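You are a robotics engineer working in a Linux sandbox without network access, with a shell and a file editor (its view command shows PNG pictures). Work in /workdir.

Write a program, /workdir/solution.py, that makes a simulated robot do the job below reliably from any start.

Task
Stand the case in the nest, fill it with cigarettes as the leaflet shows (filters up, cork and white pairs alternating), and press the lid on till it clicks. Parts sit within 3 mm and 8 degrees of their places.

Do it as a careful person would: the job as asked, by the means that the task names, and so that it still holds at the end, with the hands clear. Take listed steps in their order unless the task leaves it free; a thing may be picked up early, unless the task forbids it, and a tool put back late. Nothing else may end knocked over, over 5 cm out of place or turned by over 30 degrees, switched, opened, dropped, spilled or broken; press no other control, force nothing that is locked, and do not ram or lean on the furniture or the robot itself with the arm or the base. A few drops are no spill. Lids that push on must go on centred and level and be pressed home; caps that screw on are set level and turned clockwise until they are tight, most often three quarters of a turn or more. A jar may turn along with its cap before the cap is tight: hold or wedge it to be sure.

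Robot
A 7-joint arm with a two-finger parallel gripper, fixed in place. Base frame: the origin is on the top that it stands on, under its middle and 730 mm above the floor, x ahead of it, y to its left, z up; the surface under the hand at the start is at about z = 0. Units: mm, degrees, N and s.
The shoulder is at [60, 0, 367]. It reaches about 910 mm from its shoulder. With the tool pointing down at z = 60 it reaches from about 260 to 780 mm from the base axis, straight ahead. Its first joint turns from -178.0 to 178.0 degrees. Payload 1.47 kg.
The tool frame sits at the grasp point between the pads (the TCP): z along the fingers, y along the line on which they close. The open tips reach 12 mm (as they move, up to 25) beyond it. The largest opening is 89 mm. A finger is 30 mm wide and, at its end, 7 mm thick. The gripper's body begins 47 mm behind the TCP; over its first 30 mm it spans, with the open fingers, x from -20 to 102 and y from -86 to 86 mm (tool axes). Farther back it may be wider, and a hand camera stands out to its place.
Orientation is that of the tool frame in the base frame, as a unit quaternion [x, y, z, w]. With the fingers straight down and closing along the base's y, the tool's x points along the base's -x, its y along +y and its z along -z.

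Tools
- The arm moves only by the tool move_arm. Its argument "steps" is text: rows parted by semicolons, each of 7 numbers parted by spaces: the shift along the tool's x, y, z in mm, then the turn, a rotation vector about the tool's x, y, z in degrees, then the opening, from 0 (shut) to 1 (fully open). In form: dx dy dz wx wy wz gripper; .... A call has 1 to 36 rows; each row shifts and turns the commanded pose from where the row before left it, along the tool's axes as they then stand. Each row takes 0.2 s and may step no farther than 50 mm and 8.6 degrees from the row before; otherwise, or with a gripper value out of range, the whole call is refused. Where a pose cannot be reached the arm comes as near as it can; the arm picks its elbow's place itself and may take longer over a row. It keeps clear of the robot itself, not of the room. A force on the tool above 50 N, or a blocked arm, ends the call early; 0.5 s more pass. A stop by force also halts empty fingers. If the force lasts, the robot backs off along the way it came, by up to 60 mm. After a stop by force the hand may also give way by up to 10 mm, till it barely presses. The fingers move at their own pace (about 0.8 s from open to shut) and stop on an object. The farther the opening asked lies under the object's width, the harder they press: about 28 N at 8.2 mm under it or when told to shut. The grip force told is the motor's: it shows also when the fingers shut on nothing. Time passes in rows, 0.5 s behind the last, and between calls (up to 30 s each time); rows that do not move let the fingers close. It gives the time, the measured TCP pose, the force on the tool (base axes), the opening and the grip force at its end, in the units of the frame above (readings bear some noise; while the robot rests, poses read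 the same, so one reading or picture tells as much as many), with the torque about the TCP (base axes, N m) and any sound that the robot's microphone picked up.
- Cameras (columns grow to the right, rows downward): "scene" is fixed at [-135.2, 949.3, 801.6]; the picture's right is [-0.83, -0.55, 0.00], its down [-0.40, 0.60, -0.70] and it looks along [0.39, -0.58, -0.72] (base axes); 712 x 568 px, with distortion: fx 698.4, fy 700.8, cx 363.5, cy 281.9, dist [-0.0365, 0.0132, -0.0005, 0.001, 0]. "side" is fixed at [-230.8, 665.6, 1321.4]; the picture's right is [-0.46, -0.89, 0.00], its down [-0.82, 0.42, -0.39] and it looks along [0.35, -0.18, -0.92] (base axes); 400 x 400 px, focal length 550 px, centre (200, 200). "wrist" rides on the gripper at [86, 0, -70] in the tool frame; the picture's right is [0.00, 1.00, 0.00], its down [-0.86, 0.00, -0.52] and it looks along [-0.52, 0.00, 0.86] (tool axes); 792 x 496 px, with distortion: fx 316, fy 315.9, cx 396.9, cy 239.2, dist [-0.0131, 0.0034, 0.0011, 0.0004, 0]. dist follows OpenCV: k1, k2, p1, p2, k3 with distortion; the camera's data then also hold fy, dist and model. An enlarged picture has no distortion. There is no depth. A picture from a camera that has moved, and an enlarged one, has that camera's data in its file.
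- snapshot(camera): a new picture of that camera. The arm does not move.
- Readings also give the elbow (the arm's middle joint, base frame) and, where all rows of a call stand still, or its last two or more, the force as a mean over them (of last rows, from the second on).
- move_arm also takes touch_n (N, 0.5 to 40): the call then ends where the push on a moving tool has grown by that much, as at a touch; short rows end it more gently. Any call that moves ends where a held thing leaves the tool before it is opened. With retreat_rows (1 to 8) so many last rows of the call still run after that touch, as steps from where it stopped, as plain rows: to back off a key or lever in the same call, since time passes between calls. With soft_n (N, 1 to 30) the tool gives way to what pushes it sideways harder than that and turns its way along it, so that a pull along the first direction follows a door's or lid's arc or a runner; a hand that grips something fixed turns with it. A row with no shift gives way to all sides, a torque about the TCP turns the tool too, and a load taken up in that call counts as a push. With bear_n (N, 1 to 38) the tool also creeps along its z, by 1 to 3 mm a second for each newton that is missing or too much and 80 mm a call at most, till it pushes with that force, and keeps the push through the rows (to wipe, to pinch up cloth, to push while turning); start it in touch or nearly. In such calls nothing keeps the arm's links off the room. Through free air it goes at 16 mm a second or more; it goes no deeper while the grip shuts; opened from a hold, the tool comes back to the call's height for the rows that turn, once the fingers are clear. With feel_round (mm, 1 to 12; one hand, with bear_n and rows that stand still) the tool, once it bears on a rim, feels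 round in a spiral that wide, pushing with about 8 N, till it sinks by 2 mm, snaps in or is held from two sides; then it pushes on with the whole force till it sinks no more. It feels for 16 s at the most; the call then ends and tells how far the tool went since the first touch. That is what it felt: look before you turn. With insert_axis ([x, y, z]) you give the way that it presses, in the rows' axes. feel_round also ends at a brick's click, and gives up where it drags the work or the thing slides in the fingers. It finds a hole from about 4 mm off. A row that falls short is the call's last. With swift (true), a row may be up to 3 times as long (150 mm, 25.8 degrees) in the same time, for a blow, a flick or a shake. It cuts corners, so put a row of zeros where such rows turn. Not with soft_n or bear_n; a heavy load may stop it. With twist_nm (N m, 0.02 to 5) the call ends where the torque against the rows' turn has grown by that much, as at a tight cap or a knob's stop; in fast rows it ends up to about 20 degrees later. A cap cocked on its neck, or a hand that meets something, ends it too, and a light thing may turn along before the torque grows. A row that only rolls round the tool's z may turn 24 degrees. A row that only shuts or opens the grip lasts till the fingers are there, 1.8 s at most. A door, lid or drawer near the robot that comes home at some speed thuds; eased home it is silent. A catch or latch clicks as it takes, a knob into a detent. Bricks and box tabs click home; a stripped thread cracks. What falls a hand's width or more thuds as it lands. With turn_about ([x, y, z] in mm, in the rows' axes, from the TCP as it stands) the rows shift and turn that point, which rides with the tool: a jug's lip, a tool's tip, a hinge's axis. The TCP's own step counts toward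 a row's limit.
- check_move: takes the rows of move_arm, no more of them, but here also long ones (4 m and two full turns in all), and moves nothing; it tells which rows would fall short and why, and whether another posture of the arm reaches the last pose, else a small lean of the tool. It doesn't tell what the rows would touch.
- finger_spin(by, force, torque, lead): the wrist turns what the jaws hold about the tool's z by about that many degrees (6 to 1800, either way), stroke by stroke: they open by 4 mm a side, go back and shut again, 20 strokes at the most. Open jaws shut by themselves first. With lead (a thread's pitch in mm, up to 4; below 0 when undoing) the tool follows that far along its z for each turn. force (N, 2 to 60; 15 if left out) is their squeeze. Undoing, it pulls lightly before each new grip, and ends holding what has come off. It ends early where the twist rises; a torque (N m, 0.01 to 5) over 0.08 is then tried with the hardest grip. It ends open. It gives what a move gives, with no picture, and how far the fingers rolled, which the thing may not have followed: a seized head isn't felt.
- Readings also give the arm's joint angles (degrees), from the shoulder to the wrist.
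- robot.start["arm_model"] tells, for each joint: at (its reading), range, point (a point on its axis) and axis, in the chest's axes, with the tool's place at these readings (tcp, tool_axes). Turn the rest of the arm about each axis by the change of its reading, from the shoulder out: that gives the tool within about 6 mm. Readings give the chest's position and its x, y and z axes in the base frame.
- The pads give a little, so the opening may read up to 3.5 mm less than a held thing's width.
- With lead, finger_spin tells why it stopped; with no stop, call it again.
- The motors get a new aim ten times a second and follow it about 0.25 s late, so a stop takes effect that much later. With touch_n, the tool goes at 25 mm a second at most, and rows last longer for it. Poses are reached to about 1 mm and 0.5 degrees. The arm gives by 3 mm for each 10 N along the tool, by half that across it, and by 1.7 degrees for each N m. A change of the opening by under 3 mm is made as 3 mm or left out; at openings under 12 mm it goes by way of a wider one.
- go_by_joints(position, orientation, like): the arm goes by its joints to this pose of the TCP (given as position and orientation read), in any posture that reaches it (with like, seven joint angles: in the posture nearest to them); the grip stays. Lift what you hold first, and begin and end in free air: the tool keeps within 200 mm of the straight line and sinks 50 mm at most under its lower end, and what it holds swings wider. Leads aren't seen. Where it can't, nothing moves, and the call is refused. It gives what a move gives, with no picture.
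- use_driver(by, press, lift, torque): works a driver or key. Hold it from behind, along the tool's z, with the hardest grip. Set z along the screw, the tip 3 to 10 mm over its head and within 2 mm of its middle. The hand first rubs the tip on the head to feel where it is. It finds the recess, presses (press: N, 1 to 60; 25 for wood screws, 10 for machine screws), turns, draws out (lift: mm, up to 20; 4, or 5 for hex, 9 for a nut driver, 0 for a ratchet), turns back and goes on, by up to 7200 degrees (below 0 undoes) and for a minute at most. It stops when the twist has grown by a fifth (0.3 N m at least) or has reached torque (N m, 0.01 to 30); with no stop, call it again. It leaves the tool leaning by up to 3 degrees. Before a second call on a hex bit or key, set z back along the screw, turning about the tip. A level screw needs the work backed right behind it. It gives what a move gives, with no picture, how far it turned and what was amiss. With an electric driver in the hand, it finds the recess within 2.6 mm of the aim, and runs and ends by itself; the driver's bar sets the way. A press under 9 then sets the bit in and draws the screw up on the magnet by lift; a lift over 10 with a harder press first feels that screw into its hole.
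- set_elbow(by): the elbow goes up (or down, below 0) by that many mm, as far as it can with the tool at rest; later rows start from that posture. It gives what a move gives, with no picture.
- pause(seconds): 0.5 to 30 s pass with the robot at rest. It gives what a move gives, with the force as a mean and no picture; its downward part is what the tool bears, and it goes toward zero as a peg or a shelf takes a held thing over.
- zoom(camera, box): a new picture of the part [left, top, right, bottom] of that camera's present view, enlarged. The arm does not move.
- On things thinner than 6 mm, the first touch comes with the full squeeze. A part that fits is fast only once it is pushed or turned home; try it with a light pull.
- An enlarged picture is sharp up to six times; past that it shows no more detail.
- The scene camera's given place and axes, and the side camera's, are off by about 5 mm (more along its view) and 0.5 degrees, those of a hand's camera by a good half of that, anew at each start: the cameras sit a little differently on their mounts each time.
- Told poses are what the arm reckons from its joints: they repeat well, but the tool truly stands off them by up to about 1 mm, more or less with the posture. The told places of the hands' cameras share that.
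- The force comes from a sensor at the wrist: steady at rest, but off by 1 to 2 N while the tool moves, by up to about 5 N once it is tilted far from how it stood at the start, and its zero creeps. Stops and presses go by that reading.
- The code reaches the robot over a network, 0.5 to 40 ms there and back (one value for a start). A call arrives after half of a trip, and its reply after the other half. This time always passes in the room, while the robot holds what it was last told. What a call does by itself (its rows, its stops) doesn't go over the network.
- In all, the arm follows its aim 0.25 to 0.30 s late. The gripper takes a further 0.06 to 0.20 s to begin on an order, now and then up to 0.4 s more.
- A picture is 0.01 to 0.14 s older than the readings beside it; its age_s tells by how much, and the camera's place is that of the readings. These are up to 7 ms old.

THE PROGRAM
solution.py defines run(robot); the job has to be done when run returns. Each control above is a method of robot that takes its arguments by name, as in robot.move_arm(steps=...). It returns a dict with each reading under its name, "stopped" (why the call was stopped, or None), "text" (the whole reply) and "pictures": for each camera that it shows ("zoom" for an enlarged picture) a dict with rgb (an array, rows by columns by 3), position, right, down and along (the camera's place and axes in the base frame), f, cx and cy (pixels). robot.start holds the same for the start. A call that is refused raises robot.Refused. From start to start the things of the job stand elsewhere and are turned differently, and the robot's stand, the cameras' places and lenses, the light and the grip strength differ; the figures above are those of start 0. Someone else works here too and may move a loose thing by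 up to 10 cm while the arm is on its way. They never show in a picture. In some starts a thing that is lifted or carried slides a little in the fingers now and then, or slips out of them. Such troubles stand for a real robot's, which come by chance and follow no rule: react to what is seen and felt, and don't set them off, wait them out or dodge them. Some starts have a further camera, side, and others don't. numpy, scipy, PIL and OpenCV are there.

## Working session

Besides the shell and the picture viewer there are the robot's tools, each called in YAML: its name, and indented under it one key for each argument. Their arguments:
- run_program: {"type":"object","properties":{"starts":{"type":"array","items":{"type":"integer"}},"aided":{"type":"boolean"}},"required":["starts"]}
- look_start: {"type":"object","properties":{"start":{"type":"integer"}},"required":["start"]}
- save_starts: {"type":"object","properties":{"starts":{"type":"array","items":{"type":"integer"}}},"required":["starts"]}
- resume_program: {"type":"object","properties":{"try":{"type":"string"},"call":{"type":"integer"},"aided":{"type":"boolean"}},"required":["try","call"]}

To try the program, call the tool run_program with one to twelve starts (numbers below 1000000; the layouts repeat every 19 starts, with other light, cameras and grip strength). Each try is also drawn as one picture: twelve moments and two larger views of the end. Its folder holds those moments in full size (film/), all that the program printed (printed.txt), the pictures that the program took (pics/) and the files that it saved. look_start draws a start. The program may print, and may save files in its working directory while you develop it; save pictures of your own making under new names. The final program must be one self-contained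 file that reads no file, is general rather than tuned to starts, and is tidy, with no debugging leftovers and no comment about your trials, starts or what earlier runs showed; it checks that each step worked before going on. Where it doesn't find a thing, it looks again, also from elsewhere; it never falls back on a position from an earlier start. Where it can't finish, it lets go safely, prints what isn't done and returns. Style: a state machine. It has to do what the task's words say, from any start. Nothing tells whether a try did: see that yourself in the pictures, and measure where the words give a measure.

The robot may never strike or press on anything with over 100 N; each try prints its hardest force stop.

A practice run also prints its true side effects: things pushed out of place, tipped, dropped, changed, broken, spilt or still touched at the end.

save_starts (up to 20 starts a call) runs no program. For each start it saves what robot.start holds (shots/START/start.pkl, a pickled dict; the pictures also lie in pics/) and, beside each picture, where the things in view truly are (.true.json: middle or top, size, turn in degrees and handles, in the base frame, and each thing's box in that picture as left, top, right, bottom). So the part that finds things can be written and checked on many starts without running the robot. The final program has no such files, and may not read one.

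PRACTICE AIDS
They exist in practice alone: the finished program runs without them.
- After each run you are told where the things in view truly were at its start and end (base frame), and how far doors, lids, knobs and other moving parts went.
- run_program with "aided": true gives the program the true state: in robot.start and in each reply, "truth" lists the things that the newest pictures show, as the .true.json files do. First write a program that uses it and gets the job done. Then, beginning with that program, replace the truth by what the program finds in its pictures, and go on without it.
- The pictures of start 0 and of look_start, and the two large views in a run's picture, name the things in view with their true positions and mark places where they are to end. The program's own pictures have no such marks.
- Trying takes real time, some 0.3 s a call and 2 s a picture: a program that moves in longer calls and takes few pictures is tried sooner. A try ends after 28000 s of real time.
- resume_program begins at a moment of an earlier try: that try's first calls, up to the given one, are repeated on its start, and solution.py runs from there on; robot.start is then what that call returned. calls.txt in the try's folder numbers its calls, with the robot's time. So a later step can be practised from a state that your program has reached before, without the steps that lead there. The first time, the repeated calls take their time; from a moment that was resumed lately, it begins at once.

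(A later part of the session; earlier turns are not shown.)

```bash
cd /workdir/dev; cat p4*.py
```

```text
# ---------------------------------------------------------------- seeing

# Doubts: how far a pose may be off, in shifts along x, y, z and in turns about them.
ON_THE_TABLE = (5, 5, 0.2, 0.1, 0.1, 3)
IN_THE_NEST = (1.5, 1.5, 0.3, 0.4, 0.4, 1)
IN_THE_RACK = (4, 4, 0.3, 0.3, 0.3, 0.01)
IN_A_CELL = (1, 1, 2, 0.7, 0.7, 0.01)
IN_THE_FINGERS = (2.5, 0.4, 3, 0.4, 5, 0.4)
JUST_SEEN = (1.5, 1.5, 0.8, 0.6, 0.6, 1)
FREE = (5, 5, 5, 8, 8, 8)
FIXED = (0.01,) * 6


def ramp(values, zero, one):
    return np.clip((values - zero) / (one - zero), 0, 1)


def log_colours(rgb):
    """Per pixel: redness, blueness and brightness, on a logarithmic scale."""
    red, green, blue = cv2.split(np.log(cv2.GaussianBlur(rgb.astype(np.float32), (0, 0), 0.8) + 2))
    return np.dstack([red - green, blue - green, green])


def table_colour(views):
    """The colour of the green table top as one camera shows it; all paints are judged against it."""
    colours = np.vstack([log_colours(view.rgb)[::4, ::4].reshape(-1, 3) for view in views])
    colours = colours[colours[:, 2] > 3.8]
    greenness = colours[:, 0] + colours[:, 1]
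    return np.median(colours[(greenness < np.percentile(greenness, 12) + 0.08) & (colours[:, 0] < -0.05)], axis=0)


class Camera:
    """What has been learnt about a camera: its colour cast, and how far it sits off its told place."""

    def __init__(self):
        self.table = np.array([-0.2, -0.13, 4.8])
        self.offset = np.eye(4)
        self.doubt = (4, 4, 7, 0.5, 0.5, 0.5)


class View:
    """One picture, free of distortion, with the blocks that stand in front of the things in it."""

    def __init__(self, picture, camera, blinds=()):
        self.camera, self.blinds = camera, list(blinds)
        axes = np.array([picture["right"], picture["down"], picture["along"]]).T
        self.told = pose(Rotation.from_matrix(axes).as_matrix(), picture["position"])
        self.focal, self.centre = picture["f"], np.array([picture["cx"], picture["cy"]])
        self.rgb = picture["rgb"]
        if picture.get("dist") is not None:
            def lens(fy):
                return np.array([[self.focal, 0, self.centre[0]], [0, fy, self.centre[1]], [0, 0, 1]])
            self.rgb = cv2.undistort(self.rgb, lens(picture["fy"]), np.array(picture["dist"], float), None, lens(self.focal))
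        self.size = np.array(self.rgb.shape[1::-1])
        self.paints = {}

    def smooth(self):
        return np.sqrt(cv2.GaussianBlur(self.rgb.astype(np.float32), (0, 0), 0.9))

    def known(self):
        """A mask of the pixels that tell something about the things."""
        known = ~self.cover(self.blinds)
        known[[0, -1]] = known[:, [0, -1]] = False
        return known

    @property
    def frame(self):
        return self.told @ self.camera.offset

    def project(self, points, frame=None):
        return self.pixels(carry(inverse(self.frame if frame is None else frame), points))

    def shows(self, points, margin=3, blinds=()):
        pixels = self.project(points)
        seen = ((pixels > margin) & (pixels < self.size - margin)).all(-1)
        for box in [*self.blinds, *blinds]:
            seen &= ~box.hides(self.frame[:3, 3], points)
        return seen

    def cover(self, boxes):
        """A mask of the pixels that the blocks take up."""
        mask = np.zeros(self.rgb.shape[:2], np.uint8)
        for box in boxes:
            skin = box.skin(box.half.max() / 3)
            skin = skin[carry(inverse(self.frame), skin)[:, 2] > 15]
            if len(skin):
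                cv2.fillConvexPoly(mask, cv2.convexHull(self.project(skin).round().astype(np.int32)), 1)
        return mask > 0

    def without(self, boxes):
        """The same view with more blocks blanked out."""
        view = copy.copy(self)
        view.blinds, view.known = self.blinds + boxes, self.known & ~self.cover(boxes)
        return view

    def look_up(self, paint, pixels):
        if not self.paints:
            width = CIGARETTE_WIDTH * self.focal * max(0.3, -self.told[2, 2]) / self.told[2, 3]
            maps = paint_maps(log_colours(self.rgb) - self.camera.table - (0.2, 0.13, 0), width)
            self.paints.update({name: np.int8(np.round(80 * np.clip(value, -1.5, 1.5))) for name, value in maps.items()})
        spots = np.clip(pixels + 0.5, 0, self.size - 1).astype(np.intp)
        index = spots[..., 1] * self.size[0] + spots[..., 0]
        return self.paints[paint].take(index) / np.float32(80), self.known.take(index)

    def sample(self, paint, pixels):
        """For each pixel, from -1 to 1: how much it speaks for that paint; 0 where nothing can be told."""
        evidence, known = self.look_up(paint, pixels)
        return evidence * known

    def pixels(self, points):
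        """Where points that are given in the camera's own frame show."""
        return points[..., :2] / np.maximum(points[..., 2:], 1) * self.focal + self.centre


def paint_maps(colours, width):
    """The evidence for each paint, from colours in which white paper has no redness and no blueness.

    width is that of a cigarette on the table, in pixels."""
    red, blue, light = cv2.split(colours.astype(np.float32))
    neutral = ramp(np.hypot(red, blue - 0.02), 0.15, 0.09)
    table = ramp(np.hypot(red + 0.2, (blue + 0.13) * 1.1), 0.16, 0.09)
    paper = neutral * ramp(light, 0.1, 0.35)
    grey = ramp(np.hypot(red + 0.01, blue - 0.05), 0.13, 0.08) * ramp(light, -1.4, -0.9) * ramp(light, 0.75, 0.5)
    warm = ramp(blue, -0.12, -0.2) * ramp(red, -0.06, 0.02)
    gold = warm * ramp(red + 0.42 * blue, 0.02, -0.02) * ramp(blue, -0.2, -0.28)
    cork = ramp(red, 0.27, 0.36) * ramp(blue, -0.35, -0.5) * (1 - gold)
    wood = warm * ramp(red, 0.08, 0.14) * (1 - gold) * (1 - cork)
    bluish = ramp(blue, 0.08, 0.17) * ramp(red, 0.0, -0.06)
    cloth = bluish * ramp(blue + 1.2 * red, 0.03, -0.03) * ramp(blue, 0.47, 0.38) * ramp(light, -0.75, -0.45)
    navy = bluish * (1 - cloth)
    sheen = ramp(blue, -0.16, -0.06) * (1 - table) * (1 - cloth)
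    dark = ramp(light, -0.9, -1.4)
    stick = neutral * ramp(light, -0.35, -0.05)
    whiteness = light + np.minimum(np.minimum(red, blue), 0)
    ridge = cv2.morphologyEx(whiteness, cv2.MORPH_TOPHAT, np.ones((int(2.5 * width) | 1,) * 2))
    return {"whiteness": whiteness, "streak": stick * ramp(ridge, 0.15, 0.4), "blueness": 2 * blue,
            "table": 2 * table - 1 + dark * (1 - table), "wood": 2 * wood - 1, "cloth": cloth,
            "grey": 2 * grey - 1, "paper": 2 * stick - 1, "not paper": 1 - 2 * paper,
            "gold": 3 * gold - 1.5 + 0.7 * wood, "cork": 2 * cork - 1 + 0.6 * wood,
            "paper stick": stick, "cork stick": cork,
            "blue": np.maximum(2 * navy + 0.6 * cloth, np.maximum(1.3 * sheen, 0.9 * dark)) - 1,
            "navy or gold": 2 * np.maximum(navy, gold) - 1,
            "hollow": np.maximum(2 * navy, 1.3 * dark) - 1,
            "label": 2 * np.maximum(neutral, 0.45 * (1 - table)) - 1, "print": 2 * np.maximum(navy, 0.7 * sheen) - 1}


def paint_score(shape, frames, views):
    """For each pose: the area over which the views show the shape's paints, less that where they don't."""
    frames = np.asarray(frames, np.float32)
    total = np.zeros(len(frames))
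    for view in views:
        seen = inverse(view.frame).astype(np.float32) @ frames
        axes, place = seen[:, :3, :3].transpose(0, 2, 1), seen[:, None, :3, 3]
        for paint, patches in shape.patches.items():
            patches = np.asarray(patches, np.float32)
            points = patches[:, :3] @ axes + place
            area = -np.einsum("npk,npk->np", patches[:, 3:] @ axes, points) / np.linalg.norm(points, axis=-1)
            total += (np.maximum(area, 0) * view.sample(paint, view.pixels(points))).sum(1)
    return total / len(views)


def paint_match(shape, frame, views, others=()):
    """The share of the shape, as the views would show it, that has the right paint: from -1 to 1."""
    score = area = 0.0
    for view, (paint, patches) in itertools.product(views, shape.patches.items()):
        patches = np.array(patches)
        points = carry(frame, patches[:, :3])
        rays = view.frame[:3, 3] - points
        facing = (patches[:, 3:] @ frame[:3, :3].T * rays).sum(1) / np.linalg.norm(rays, axis=1)
        weights = np.maximum(facing, 0) * view.shows(points, blinds=others)
        score, area = score + weights @ view.sample(paint, view.project(points)), area + weights.sum()
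    return score / max(area, 300.0)


STATIONS = np.r_[0, np.arange(2.5, CIGARETTE_LENGTH, 5), CIGARETTE_LENGTH].astype(np.float32)
STATION_WEIGHTS = np.r_[2, np.ones(len(STATIONS) - 2), 4]


def stick_evidence(shape, frames, view):
    """For each pose of a cigarette and each station along it: how well it stands out from what is beside it."""
    def stands_out(paint, inner, outer):
        (a, a_known), (b, b_known) = view.look_up(paint, view.pixels(inner)), view.look_up(paint, view.pixels(outer))
        return np.clip((a - b) / (0.3 if paint == "whiteness" else 0.6), -0.5, 1) * a_known * b_known

    def flanks(paint, points):
        wide = [stands_out(paint, points, points + side * 9 * across) for side in (-1, 1)]
        snug = [stands_out(paint, points + side * 2.2 * across, points + side * 6 * across) for side in (-1, 1)]
        return (np.minimum(*wide) + np.minimum(*snug)) / 2

    seen = (inverse(view.frame) @ frames).astype(np.float32)
    axis = seen[:, None, :3, 2]
    points = seen[:, None, :3, 3] + STATIONS[:, None] * axis
    ray = points[:, 10:11] / np.linalg.norm(points[:, 10:11], axis=-1, keepdims=True)
    across = np.cross(axis, ray)
    across /= np.linalg.norm(across, axis=-1, keepdims=True) + 1e-6
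    outward = np.cross(ray, across) * np.float32([[-1], [1]])
    ends = points[:, [0, -1]] + outward * np.abs((axis * ray).sum(-1, keepdims=True)) * CIGARETTE_WIDTH / 2
    tips = stands_out("whiteness", ends - 2.5 * outward, ends + 2.5 * outward)
    joint = np.searchsorted(STATIONS, CIGARETTE_LENGTH - FILTER_LENGTH)
    filter_paint = "cork stick" if shape.kind == "cork" else "whiteness"
    if shape.kind == "cork":
        tips[:, 1] = np.maximum(tips[:, 1], stands_out(filter_paint, ends - 1.2 * outward, ends + 2.5 * outward)[:, 1])
    return np.c_[tips[:, 0], flanks("whiteness", points[:, 1:joint]), flanks(filter_paint, points[:, joint:-1]), tips[:, 1]]


def score(shape, frames, views):
    """For each pose: how much the views speak for it."""
    if isinstance(shape, Cigarette):
        return np.mean([stick_evidence(shape, frames, view) @ STATION_WEIGHTS for view in views], axis=0)
    return paint_score(shape, frames, views)


def match(shape, frame, views, others=()):
    """From -1 to 1: how well the part of the shape that the views would show agrees with them."""
    if not isinstance(shape, Cigarette):
        return paint_match(shape, frame, views, others)
    weights = [STATION_WEIGHTS * view.shows(carry(frame, STATIONS[:, None] * UP), blinds=others) for view in views]
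    evidence = [stick_evidence(shape, frame[None], view)[0] for view in views]
    return np.sum(np.multiply(weights, evidence)) / max(np.sum(weights), 6)


def polish(shape, frame, judge, spread, floors=None, about=None, rounds=9, count=90):
    """Improve a pose by trying others round it; judge scores a list of poses. Gives the pose and its score.

    spread is a doubt as for fit_edges. With floors (lowest, highest), the lowest corner is kept between them."""
    def varied(steps):
        moves = np.tile(np.eye(4), (len(steps), 1, 1))
        moves[:, :3, :3], moves[:, :3, 3] = Rotation.from_rotvec(steps[:, 3:], degrees=True).as_matrix(), steps[:, :3]
        frames = about @ moves @ inverse(about) @ frame
        if floors:
            lowest = (frames[:, 2, :3] @ shape.corners.T).min(1) + frames[:, 2, 3]
            frames[:, 2, 3] += np.clip(lowest, *floors) - lowest
        return frames

    about = pose(place=shape.centre(frame)) if about is None else about
    random = np.random.default_rng(0)
    middle, spread = np.zeros(6), np.array(spread, float)
    for _ in range(rounds):
        steps = middle + random.normal(size=(count, 6)) * spread * (np.arange(count) > 0)[:, None]
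        best = steps[np.argsort(-judge(varied(steps)))[:count // 8]]
        middle, spread = best.mean(0), 0.55 * spread + 0.36 * np.sqrt(((best - middle) ** 2).mean(0))
    return varied(middle[None])[0], judge(varied(middle[None]))[0]


def judge_of(shape, views):
    return lambda frames: score(shape, frames, views)


def likely_places(views, paint, height, size, area, count, blinds=()):
    """The spots on the table where most of a paint is seen at that height; area is (x, y, reach)."""
    ticks = np.arange(-area[2], area[2] + 1, 5.0)
    grid = np.stack(np.meshgrid(ticks + area[0], ticks + area[1], [height], indexing="ij"), -1)[:, :, 0]
    evidence = witnesses = 0
    for view in views:
        shown = view.shows(grid, blinds=blinds)
        evidence, witnesses = evidence + shown * np.maximum(view.sample(paint, view.project(grid)), -0.3), witnesses + shown
    window = (int(size / 5) | 1,) * 2
    seen = cv2.blur(np.maximum(evidence, 0) / (witnesses + 1), window)
    contrast = seen - 0.5 * cv2.blur(seen, (2 * window[0] + 1,) * 2)
    contrast[(np.hypot(grid[..., 0], grid[..., 1]) > 1000) | (ROBOT_STAND[0].distance(grid) < 0)] = 0
    places = []
    while len(places) < count and contrast.max() > 0.004:
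        places.append(grid[np.unravel_index(contrast.argmax(), contrast.shape)][:2])
        contrast[np.linalg.norm(grid[..., :2] - places[-1], axis=-1) < 0.7 * size] = 0
    return places


def search(shape, views, places, stride, floors=(0, 0), rests=None, keep=4):
    """Poses of the shape near the places that fit the paints, best first, each with its score."""
    loose = floors[1] > floors[0]
    shifts = stride * np.array(list(itertools.product((-1, 0, 1), (-1, 0, 1), (0,))))
    starts = []
    for place, rest in itertools.product(places, rests or shape.rests):
        turned = [shape.resting(rest, *place, yaw, np.mean(floors)) for yaw in range(0, 360, 15)]
        frames = [shifted(frame, shift) for frame in turned for shift in shifts]
        scores = paint_score(shape, frames, views).reshape(2, -1)
        starts += [(half.max(), frames[k * len(half) + half.argmax()]) for k, half in enumerate(scores)]
    spread = np.array([0.7 * stride, 0.7 * stride, 4 * loose, 5 * loose, 5 * loose, 8])
    starts.sort(key=lambda start: -start[0])
    found = [polish(shape, frame, judge_of(shape, views), spread, floors) for _, frame in starts[:2 * keep]]
    return sorted(found, key=lambda result: -result[1])[:keep]


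def search_stick(shape, views, places, keep):
    """Poses of a cigarette that pass near the places and fit the views, best first, each with its score."""
    random, count, found = np.random.default_rng(0), 2500, []
    for place in places:
        slopes = random.uniform(-60, 90, count) * (random.random(count) < 0.5)
        frames = np.tile(np.eye(4), (count, 1, 1))
        frames[:, :3, :3] = Rotation.from_euler("yz", np.c_[90 - slopes, random.uniform(0, 360, count)], degrees=True).as_matrix()
        frames[:, :3, 3] = place + random.normal(0, 3.5, (count, 3)) - frames[:, :3, 2] * random.uniform(10, 90, (count, 1))
        scores = score(shape, frames, views)
        found += [(frames[k], scores[k]) for k in np.argsort(-scores)[:2]]
    found.sort(key=lambda result: -result[1])
    found = [polish(shape, frame, judge_of(shape, views), (5, 5, 3, 4, 4, 4), (0, 120), rounds=12) for frame, _ in found[:3 * keep]]
    return sorted(found, key=lambda result: -result[1])


def match_edges(shape, frame, view, hunt, reach, others=()):
    """Pair the visible points of the shape's outline with edges in the picture.

    The outline as a whole may lie up to hunt mm off, and each point up to reach mm more. Gives the points,
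    their normals in the picture, the edges' places along these, and how many points were tried."""
    eye = view.frame[:3, 3]
    own, directions = shape.outline(carry(inverse(frame), eye), hunt > 0)
    points = carry(frame, own)
    scale = view.focal / np.linalg.norm(shape.centre(frame) - eye)
    hunt, reach = hunt * scale, max(2.0, reach * scale)
    seen = view.shows(points, reach + 4, others)
    for box in shape.solids(frame):
        seen &= ~box.hides(eye, points, slack=0.8)
    pixels = view.project(points)
    along = view.project(points + directions @ frame[:3, :3].T) - pixels
    seen &= np.linalg.norm(along, axis=1) > 0.2 * scale
    own, pixels, along = own[seen], pixels[seen], along[seen]
    if not len(own):
        return own, pixels, np.zeros(0), 0
    along /= np.linalg.norm(along, axis=1, keepdims=True)
    normals = along[:, ::-1] * (1, -1)
    ticks, strengths, offsets = edge_profiles(view, pixels, normals, hunt + reach)
    expected = np.zeros(len(own))
    if hunt:
        nearby = cv2.dilate(strengths, np.ones((1, 2 * int(reach) + 1)))
        nearby = cv2.GaussianBlur(nearby, (4 * int(reach) + 1, 1), reach)
        shifts = np.array([shift for shift in itertools.product(np.linspace(-hunt, hunt, 21), repeat=2)
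                           if np.hypot(*shift) <= hunt])
        columns = np.round((shifts @ normals.T - ticks[0]) * 2).astype(int)
        votes = nearby[np.arange(len(own)), columns].sum(1) * (1 - 0.15 * (shifts ** 2).sum(1) / hunt ** 2)
        expected = normals @ shifts[votes.argmax()]
    away = (ticks - expected[:, None]) / reach
    merit = strengths * np.exp(-away ** 2) * (np.abs(away) <= 1)
    found = merit.max(1) > 0
    places = (pixels * normals).sum(1) + offsets[np.arange(len(own)), merit.argmax(1)]
    return own[found], normals[found], places[found], len(own)


def edge_profiles(view, pixels, normals, span):
    """Along each normal, in steps of half a pixel: the strength of any edge there, and its exact place."""
    ticks = np.arange(-np.ceil(span) - 2, np.ceil(span) + 2.1, 0.5)
    profile = 0
    for side in (-1.5, 0, 1.5):
        spots = (pixels + normals[:, ::-1] * (side, -side))[:, None] + normals[:, None] * ticks[:, None]
        profile = profile + cv2.remap(view.smooth, spots.astype(np.float32), None, cv2.INTER_LINEAR,
                                      borderMode=cv2.BORDER_REPLICATE) / 3
    slope, ticks = np.linalg.norm(profile[:, 3:] - profile[:, :-3], axis=-1), ticks[1:-4] + 0.75
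    before, here, after = slope[:, :-2], slope[:, 1:-1], slope[:, 2:]
    peaks = (here > before) & (here >= after) & (here > 0.13)
    bend = np.minimum(before - 2 * here + after, -1e-6)
    return ticks, peaks * np.sqrt(np.minimum(here, 1.5)), ticks + 0.25 * (before - after) / bend


def edge_errors(frame, view, matches, offset):
    """In mm, how far each point of the outline lies from the edge that it was paired with."""
    own, normals, places, _ = matches
    points, eye = carry(frame, own), view.told @ offset
    depth = np.linalg.norm(points - eye[:3, 3], axis=1)
    return ((view.project(points, eye) * normals).sum(1) - places) * depth / view.focal


def least_squares(errors, doubt, tolerances, start):
    """The step that makes the errors small, outliers aside, and stays within about doubt of zero."""
    step = start.copy()
    for tolerance in tolerances:
        now = errors(step)
        jacobian = np.array([(errors(step + 0.01 * unit) - now) / 0.01 for unit in np.eye(len(step))]).T
        weights = 0.1 / (1 + (now / tolerance) ** 2) ** 2 / tolerances[-1] ** 2
        normal = jacobian.T * weights @ jacobian + np.diag(doubt ** -2)
        step -= np.linalg.solve(normal, jacobian.T * weights @ now + step / doubt ** 2)
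    return step


def fit_edges(shape, frame, views, doubt, hunt, others=(), about=None, camera=None):
    """Fit a pose that is up to hunt mm off to the edges in the views.

    doubt holds for shifts and turns of the frame about, by default upright at the shape's middle. With a camera,
    its offset is fitted too. Gives the pose and the share of the outline that lies on edges."""
    about = pose(place=shape.centre(frame)) if about is None else about
    prior, mount = inverse(about) @ frame, camera and camera.offset
    doubt = np.r_[doubt, camera.doubt if camera else []].astype(float)
    moved = np.zeros(len(doubt))

    def errors(step):
        offsets = [nudged(mount, step[6:]) if view.camera is camera else view.camera.offset for view in views]
        return np.concatenate([edge_errors(nudged(about, step[:6]) @ prior, *seen) for seen in zip(views, matches, offsets)])

    for share, reach in ((1, 0.8 + hunt / 4), (0.6, 0.8 + hunt / 6), (0.3, 0.8 + hunt / 12), (0, 0.8), (0, 0.55), (0, 0.45)):
        matches = [match_edges(shape, frame, view, hunt * share, reach, others) for view in views]
        moved = least_squares(errors, doubt, reach * 0.45 + hunt * share * np.array([1, 0.2, 0]), moved)
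        frame = nudged(about, moved[:6]) @ prior
        if camera:
            camera.offset = nudged(mount, moved[6:])
    return frame, (np.abs(errors(moved)) < 0.35).sum() / max(20, sum(match[3] for match in matches))


def refine(shape, frame, views, doubt, hunt, others, about=None):
    """Fit a pose to the edges, both as it is and as the paints would have it. Gives the better fit and its share."""
    wide = 1.5 * np.array(doubt)
    starts = [frame] + [polish(shape, frame, judge_of(shape, views), wide * size, about=about, count=160)[0] for size in (1, 2)]
    fits = [fit_edges(shape, start, views, doubt, hunt, others, about) for start in starts]
    merits = [2 * share + match(shape, fitted, views, others) for fitted, share in fits]
    return fits[np.argmax(np.add(merits, (0.1, 0, 0)))]


def identify(shape, guess, views, others):
    """The pose of a case, lid or nest near the guess that fits close views best, with its share of good edges."""
    doubt = FREE if isinstance(shape, Packet) else ON_THE_TABLE
    starts = [guess]
    for frame, _ in search(shape, views, [shape.centre(guess)[:2]], 7, shape.floors, keep=3):
        rest = max(shape.rests, key=lambda rest: abs(rest[2, :3] @ frame[2, :3]) + 0.1 * rest[2, 2] * frame[2, 2])
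        flat = pose(turn_onto(frame[:3, :3] @ rest[2, :3] * np.sign(rest[2, :3] @ frame[2, :3]), UP) @ frame[:3, :3])
        flats = [shape.resting(flat, *shape.centre(frame)[:2], 0, floor) for floor in set(shape.floors)]
        starts += [frame] + [polish(shape, start, judge_of(shape, views), (3, 3, 0, 0, 0, 3), rounds=5)[0] for start in flats]
    fits = [fit_edges(shape, fit_edges(shape, start, views, doubt, 5, others)[0], views, doubt, 2, others) for start in starts]
    return max(fits, key=lambda fit: 2 * fit[1] + paint_match(shape, fit[0], views, others))


def ring_strength(frame, views):
    """How clearly the views show the gold ring that a white cigarette has where its filter begins."""
    heights, total = np.arange(-10, 10, 0.2), 0.0
    for view in views:
        eye = carry(inverse(frame), view.frame[:3, 3])
        lines = [level(bearing(eye) + angle) * CIGARETTE_WIDTH / 2 for angle in (-30, -15, 0, 15, 30)]
        points = np.array(lines)[:, None] + UP * (CIGARETTE_LENGTH - FILTER_LENGTH + heights[:, None])
        blueness = view.sample("blueness", view.project(carry(frame, points))).mean(0)
        total += np.median(blueness) - blueness[np.abs(heights) < 4].min()
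    return total


def identify_stick(shape, starts, views, others):
    """The pose of a cigarette near one of the starts that fits close views best, with its share of good edges."""
    fits = [refine(shape, start, views, (3, 3, 2, 2, 2, 2), 3, others) for start in starts]
    frame, share = max(fits, key=lambda fit: 2 * fit[1] + match(shape, fit[0], views, others))
    if shape.kind == "white" and tilt(frame) > 30 and ring_strength(frame @ END_FOR_END, views) > ring_strength(frame, views):
        frame = frame @ END_FOR_END
    for floor in (0, BOARD_TOP):
        middle = np.r_[shape.centre(frame)[:2], floor + CIGARETTE_WIDTH / 2]
        if abs(tilt(frame) - 90) < 3.5 and abs(shape.centre(frame)[2] - middle[2]) < 3.5:
            axes = turn([0, 0, bearing(frame[:3, 2])]) @ turn([0, 90, 0])
            frame = fit_edges(shape, pose(axes, middle - axes @ shape.middle), views, (2, 2, 0.01, 0.01, 0.01, 2), 2, others)[0]
    return shape.squared(frame), share
```

```bash
cd /workdir/dev; cat p5*.py p6*.py
```

```text
# ---------------------------------------------------------------- the bench


class Thing:
    """A thing of the job, with its pose as last seen; sure is cleared when that pose is in doubt.

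    It moves along with its base, which is the thing that it stands in, or the arm."""

    def __init__(self, shape, frame, base=None):
        self.shape, self.sure = shape, True
        self.put(frame, base)

    def put(self, frame, base=None):
        self.base = base
        self.frame = frame

    @property
    def frame(self):
        return self.base.frame @ self.local if self.base else self.local

    @frame.setter
    def frame(self, frame):
        self.local = inverse(self.base.frame) @ frame if self.base else frame

    @property
    def centre(self):
        return self.shape.centre(self.frame)

    @property
    def corners(self):
        return carry(self.frame, self.shape.corners)

    @property
    def rise(self):
        """How far it has to be lifted to come free."""
        rim = self.base.corners[:, 2].max() if isinstance(self.base, Thing) else 0
        return max(50, rim + 15 - self.corners[:, 2].min())

    def solids(self):
        return self.shape.solids(self.frame)

    def rides(self, other):
        return self.base is other or (isinstance(self.base, Thing) and self.base.rides(other))


class Ground:
    """A map of the table top: how far round each spot it is bare, and how high other things are heaped."""

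    def __init__(self, views, known):
        ticks = np.arange(-950, 951, 10.0)
        self.grid = np.stack(np.meshgrid(ticks, ticks, [0.0], indexing="ij"), -1)[:, :, 0]
        witnesses = votes = 0
        for view in views:
            shown = view.shows(self.grid, blinds=[box.grown(6) for box in known])
            witnesses, votes = witnesses + shown, votes + shown * (view.sample("table", view.project(self.grid)) > 0)
        self.bare = 10 * cv2.distanceTransform(np.uint8(votes > 0), cv2.DIST_L2, 3)
        heaped = cv2.morphologyEx(np.uint8((witnesses > 0) & (votes == 0)), cv2.MORPH_OPEN, np.ones((3, 3)))
        self.heap = np.minimum(20 * cv2.distanceTransform(heaped, cv2.DIST_L2, 3), 55)

    def depth(self, points):
        """How deep the points reach into a heap."""
        cells = np.clip(np.round((points[:, :2] + 950) / 10).astype(int), 0, len(self.heap) - 1)
        return max(0, (self.heap[cells[:, 0], cells[:, 1]] - points[:, 2]).max())


class Bench:
    """All that is known about the things round the robot, and which of them is in the fingers."""

    def __init__(self):
        self.things, self.cigarettes, self.stands = [], [], []
        self.leaflet = self.nest = self.case = self.lid = self.ground = self.held = None

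    def add(self, shape, frame, base=None):
        self.things.append(Thing(shape, frame, base))
        return self.things[-1]

    def obstacles(self, *ignored):
        carried = [thing for thing in self.things if self.held and (thing is self.held or thing.rides(self.held))]
        standing = [thing for thing in self.things if thing.sure or not isinstance(thing.shape, Cigarette)]
        return ROBOT_STAND + [box for thing in standing if thing not in (*carried, *ignored) for box in thing.solids()]

    def screens(self):
        """The blocks that are tall enough to hide a thing altogether."""
        return ROBOT_STAND + [box.grown(12) for box in self.leaflet.solids()]

    def rivals(self, thing):
        """The other things that are known for sure and that might be taken for this one."""
        return [other for other in self.things
                if other is not thing and other.sure and other.shape.telltale == thing.shape.telltale and other is not self.leaflet]

    def suggestions(self, thing, views, area):
        """Rough poses for a thing that is sought, leaving out what is known to be something else."""
        masks = [box.grown(3) for other in self.rivals(thing) for box in other.solids()]
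        if isinstance(thing.shape, Cigarette):
            return suggest_stick(thing.shape, [view.without(masks + self.screens()) for view in views], area, self.screens())
        return suggest(thing.shape, [view.without(masks) for view in views], area, self.screens())

    def holes(self):
        """The holes that a cigarette can stand in, each as the thing that has it and a pose in that thing."""
        return [(self.case, cell_seat(*cell)) for cell in CELLS] + [(stand, slot) for stand in self.stands for slot in stand.shape.slots]

    def settle(self, cigarette, frame):
        """Note a cigarette's pose, and with it the hole that it stands in, if any."""
        for base, seat in self.holes():
            aside, above, leaning = seat_error(frame, base.frame @ seat)
            if aside < 5 and -5 < above < 28 and leaning < 12:
                return cigarette.put(frame, base)
        return cigarette.put(frame)

    def filling(self):
        """The cigarettes that are down in a cell of their kind, by cell."""
        inside = [thing for thing in self.cigarettes if thing.sure and thing.base is self.case]
        return {cell: thing for thing, (cell, kind) in itertools.product(inside, CELLS.items())
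                if thing.shape.kind == kind and np.linalg.norm((thing.local - cell_seat(*cell))[:3, 3] / (5, 5, 3.5)) < 1}

    def free_spots(self, shoulder, thing, count=3):
        """Bare places within easy reach where the thing can be set down."""
        grid = self.ground.grid.reshape(-1, 3)
        radius = np.linalg.norm(grid[:, :2] - shoulder[:2], axis=1)
        grid, radius, bare = (values[(radius > 330) & (radius < 640)] for values in (grid, radius, self.ground.bare.ravel()))
        room = np.min([box.distance(grid) for box in self.obstacles(thing)] + [bare + 10], axis=0)
        merit = np.minimum(room, 120) - 0.2 * np.abs(radius - 480) - 0.03 * np.linalg.norm(grid - self.nest.centre, axis=1)
        merit[room < thing.shape.radius + 12] = -np.inf
        spots = []
        while len(spots) < count and merit.max() > -np.inf:
            spots.append(grid[merit.argmax()])
            merit[np.linalg.norm(grid - spots[-1], axis=1) < 80] = -np.inf
        return spots


def seat_error(frame, seat):
    """How far a pose is from a seat: sideways, upwards, and in the angle of its upright axis."""
    frame = inverse(seat) @ frame
    return np.hypot(*frame[:2, 3]), frame[2, 3], tilt(frame)


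def around(place, by):
    return [place + by * np.array(corner) for corner in itertools.product((-1, 1), repeat=2)]


def find_stands(views, area):
    """The poses of the two stands, by kind; empty where they are not both seen."""
    places = likely_places(views, "wood", 15, 150, area, 4)
    found = [[search(shape, views, around(place, 20), 14, keep=2)[0] for place in places] for shape in STANDS.values()]
    pairs = [pair for pair in itertools.product(*found) if gap(pair[0][0], pair[1][0])[0] > 150]
    best = max(pairs, key=lambda pair: pair[0][1] + pair[1][1], default=())
    stands = {kind: frame for kind, (frame, _) in zip(STANDS, best) if paint_match(STANDS[kind], frame, views) > 0.42}
    return stands if len(stands) == len(STANDS) else {}


def measure_stand(stand, frame, slots, views):
    """A stand's pose, made exact by the cigarettes that stand in these slots."""
    def judge(frames):
        return sum(score(CIGARETTES[stand.kind], frames @ slot, views) for slot in slots)

    return polish(stand, frame, judge, (5, 5, 0, 0, 0, 2), count=200)[0] if slots else frame


def find_leaflet(views, area):
    places = [near for place in likely_places(views, "paper", 100, 250, area, 2) for near in around(place, 45)]
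    found = [frame for frame, _ in search(LEAFLET, views, places, 28, keep=3) if paint_match(LEAFLET, frame, views) > 0.45]
    return found[0] if found else None


def distinct(shape, found, views, least):
    """Of scored poses, the best one at each place, if it matches the views that well; the best come first."""
    kept = []
    for frame, _ in sorted(found, key=lambda result: -result[1]):
        apart = all(np.linalg.norm(shape.centre(frame) - shape.centre(other)) > 25 for other in kept)
        if apart and match(shape, frame, views) > least:
            kept.append(frame)
    return kept


def suggest(shape, views, area, blinds):
    """Rough poses of a loose thing, one for each place where the views may show it."""
    paint, height, size = shape.telltale
    places = likely_places(views, paint, height, size, area, 8, blinds)
    found = [search(shape, views, around(place, 20) if size > 120 else [place], 11, shape.floors, keep=1)[0] for place in places]
    return distinct(shape, found, views, 0.15)


def suggest_stick(shape, views, area, blinds):
    """Rough poses of a cigarette that may lie or lean anywhere, on the table or on another thing."""
    places = [np.r_[place, height] for height, count in ((4, 6), (15, 3), (30, 3), (50, 2), (90, 2), (118, 1))
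              for place in likely_places(views, "streak", height, 22, area, count, blinds)]
    return distinct(shape, search_stick(shape, views, places, keep=4), views, 0.12)


# ---------------------------------------------------------------- planning

APPROACH, LIFT, HOVER = 55.0, 50.0, 70.0


def clearance(balls, boxes, enough=25.0, floor=0.0):
    """The least distance from the balls to the blocks and the table, counted up to enough."""
    bottoms = balls[:, 2] - balls[:, 3]
    least = min(enough, bottoms.min() - floor)
    low, high = (balls[:, :3] - balls[:, 3:]).min(0) - enough, (balls[:, :3] + balls[:, 3:]).max(0) + enough
    for box in boxes:
        if (box.bounds[0] < high).all() and (box.bounds[1] > low).all():
            near = balls[bottoms < box.bounds[1][2] + enough]
            least = min(least, (box.distance(near[:, :3]) - near[:, 3]).min())
    return least


@functools.cache
def sweep_balls(opening, width=None):
    """The room that the hand needs to come in open, and then to shut on that width."""
    hand = hand_balls(opening)
    shut = [skin_balls(finger_boxes(width), 7, 0)] if width else []
    return np.vstack([hand, hand - (0, 0, APPROACH / 2, 0), *shut])


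class Planner:
    """Chooses grasps and ways that the arm can reach and that touch nothing."""

    def __init__(self, arm, bench):
        self.arm, self.bench, self.kinematics = arm, bench, arm.kinematics
        self.random = np.random.default_rng(0)
        self.whim = 0.0

    def load(self, thing, grip):
        return carry_balls(grip, skin_balls(thing.shape.boxes, 7, 0))

    def posture_along(self, poses, joints, boxes):
        """The joint angles at the end of the poses; None if the arm cannot follow them or is not clear."""
        for frame in poses:
            joints = self.kinematics.solve(frame, joints)
            if joints is None or clearance(self.kinematics.links(joints), boxes) < 12:
                return None
        return joints

    def way(self, start, joints, goal, balls, boxes, spare=1.0):
        """Poses from start to goal, up, round and down, with the joint angles at the end; or None."""
        def room(poses):
            return min(clearance(carry_balls(frame, balls), boxes) for frame in poses)

        def above(frame):
            rise = max(0, height - frame[2, 3])
            return shifted(frame, rise * (UP - inward * level(bearing(frame[:3, 3] - self.kinematics.shoulder))))

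        if room([goal]) < spare:
            return None
        for height, inward in itertools.product((0, 190, 240, 290, 350, 420), (0, 0.6)):
            first, last = above(start), above(goal)
            up = line(start, first) if gap(start, first)[0] else []
            down = line(last, goal) if gap(last, goal)[0] else []
            across = self.kinematics.swing(first, last)
            if room([first] + across) < 18 or room([start] + up) < min(8, room([start]) - 0.5):
                continue
            if down and room(down) < min(8, room([goal]) - 0.5):
                continue
            end = self.posture_along(up + across + down, joints, boxes)
            if end is not None:
                return up + across + down, end
        return None

    def route(self, goal, spare):
        """A way from where the tool is to the goal, for the hand and what it holds; or None."""
        bench, arm = self.bench, self.arm
        balls = hand_balls(arm.opening)
        if bench.held:
            balls = np.vstack([balls, self.load(bench.held, bench.grip)])
        found = self.way(arm.aim, arm.joints, goal, balls, bench.obstacles(), spare)
        return found and found[0]

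    def strain(self, tools):
        """For many tool poses at once: how awkward each is for the arm; infinite if out of the question."""
        lean = np.degrees(np.arccos(np.clip(-tools[..., 2, 2], -1, 1)))
        wrist = tools[..., :3, 3] - 300 * tools[..., :3, 2] - self.kinematics.shoulder
        stretch = np.linalg.norm(wrist, axis=-1)
        roll = np.abs(wrap(np.degrees(np.arctan2(wrist[..., 1], wrist[..., 0])
                                      - np.arctan2(tools[..., 0, 1], -tools[..., 1, 1]))))
        cost = lean / 10 + np.maximum(stretch - 660, 0) / 10 + np.maximum(300 - stretch, 0) / 15
        cost += roll / 150 + np.maximum(roll - 130, 0) / 8
        return np.where((lean < 68) & (stretch > 170) & (stretch < 750) & (roll < 170), cost, np.inf)

    def stance(self, tool, grasp, rise, boxes):
        """What it costs to stand at a grasp, back off from it and rise, with the joint angles; or None."""
        sweep = carry_balls(tool, sweep_balls(grasp.opening, grasp.width))
        room = clearance(sweep, boxes, enough=10)
        joints = self.kinematics.plain_posture(tool) if room > 0.6 else None
        if joints is None or any(self.posture_along(line(tool, end), joints, boxes) is None
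                                 for end in (backed(tool, APPROACH), raised(tool, rise))):
            return None
        return 10 - room + self.bench.ground.depth(sweep) / 3, joints

    def choose(self, thing, goals, sight=None):
        """The best grasp that serves both where the thing is and at one of the goals, with that goal; or None.

        sight is a point that the hand's camera should see on the way down."""
        grasps, boxes = thing.shape.grasps, self.bench.obstacles(thing)
        picks, holds = thing.frame @ [grasp.tool for grasp in grasps], np.array([grasp.held for grasp in grasps])
        costs = self.strain(picks) - [grasp.merit for grasp in grasps] + self.whim * self.random.random(len(grasps))
        usable = np.flatnonzero(costs < np.inf)
        costs = costs[usable] + self.strain(np.array(goals)[:, None] @ holds[usable])

        @functools.cache
        def picking(k):
            own = clearance(carry_balls(grasps[k].tool, sweep_balls(grasps[k].opening)), thing.shape.boxes, floor=-np.inf)
            return self.stance(picks[k], grasps[k], thing.rise, boxes) if own > 2.5 else None

        best, lowest, trials, hopeless = None, np.inf, 0, set()
        for g, n in zip(*np.unravel_index(np.argsort(costs, axis=None), costs.shape)):
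            k = usable[n]
            if costs[g, n] >= lowest or trials > (100 if best else 1500):
                break
            kind = (g, holds[k, :3, :3].tobytes())
            if kind in hopeless or not picking(k) or costs[g, n] + picking(k)[0] >= lowest:
                continue
            trials += 1
            tool = goals[g] @ holds[k]
            placing = self.stance(tool, grasps[k], HOVER, boxes)
            if placing:
                eye = carry(raised(tool, HOVER / 2), CAMERA_MOUNT[:3, 3])
                blind = sight is not None and any(box.hides(eye, sight[None])[0] for box in boxes)
                cost = costs[g, n] + picking(k)[0] + placing[0] + 4 * blind
                if cost >= lowest:
                    continue
                balls = np.vstack([hand_balls(grasps[k].width), self.load(thing, inverse(holds[k]))])
                if self.way(raised(picks[k], thing.rise), picking(k)[1], raised(tool, HOVER), balls, boxes):
                    best, lowest = (grasps[k], goals[g]), cost
                else:
                    hopeless.add(kind)
                    trials += 30
        return best

    def waystations(self, thing):
        """Lists of poses on the bare table from which the thing is easier to take, the more useful list first."""
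        shape, shoulder = thing.shape, self.kinematics.shoulder
        spots = self.bench.free_spots(shoulder, thing)
        standing = [shape.resting(np.eye(4), *spot[:2], yaw) for spot in spots for yaw in range(0, 360, 30)]
        lying = [shape.resting(pose(turn([90, 0, 0])) @ twin, *spot[:2], bearing(spot - shoulder) + yaw)
                 for spot in spots for twin in shape.twins[::len(shape.twins) // 2] for yaw in (60, 90, 120, 240, 270, 300)]
        return [goals for goals in (standing * isinstance(shape, Packet), lying) if goals]

    def viewpoints(self, target, distance, turns, pitch=0):
        """For each turn away from straight out: tool poses from which the hand's camera sees the target."""
        azimuth = bearing(target - self.kinematics.shoulder)
        aside = CAMERA_MOUNT[0, 3] - 0.34 * (distance - CAMERA_MOUNT[2, 3])
        for angle in turns:
            leaning = [turn(level(azimuth - 90) * lean) @ hand_axes(azimuth + angle, pitch) for lean in (0, 15, 30, 45, -20)]
            tools = [pose(axes, target - axes @ (aside, 0, distance)) for axes in leaning]
            yield [tool for tool in tools if not any(box.hides(carry(tool, CAMERA_MOUNT[:3, 3]), target[None])[0]
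                                                     for box in self.bench.screens())]

    def go(self, goal, spare=1.0):
        """Move the tool by a free way to a goal that has that much room to spare; False if there is none."""
        arm = self.arm
        route = self.route(goal, spare)
        if route and not arm.follow(route):
            raise Setback("the arm was stopped on its way")
        return bool(route)

    def go_home(self, azimuth):
        """Rise above everything and take up the plain posture."""
        arm, shoulder = self.arm, self.kinematics.shoulder
        home = pose(hand_axes(azimuth, 28), np.r_[shoulder[:2], 400] + level(azimuth) * 400)
        if not self.go(home):
            out = arm.tool[:3, 3] - shoulder
            arm.slide(UP * max(0, 400 - arm.tool[2, 3]) - level(bearing(out)) * max(0, np.hypot(*out[:2]) - 600), 40)
            arm.untwist(home)
        elif np.abs(arm.joints - self.kinematics.plain_posture(home)).max() > 45:
            arm.untwist(home)
```

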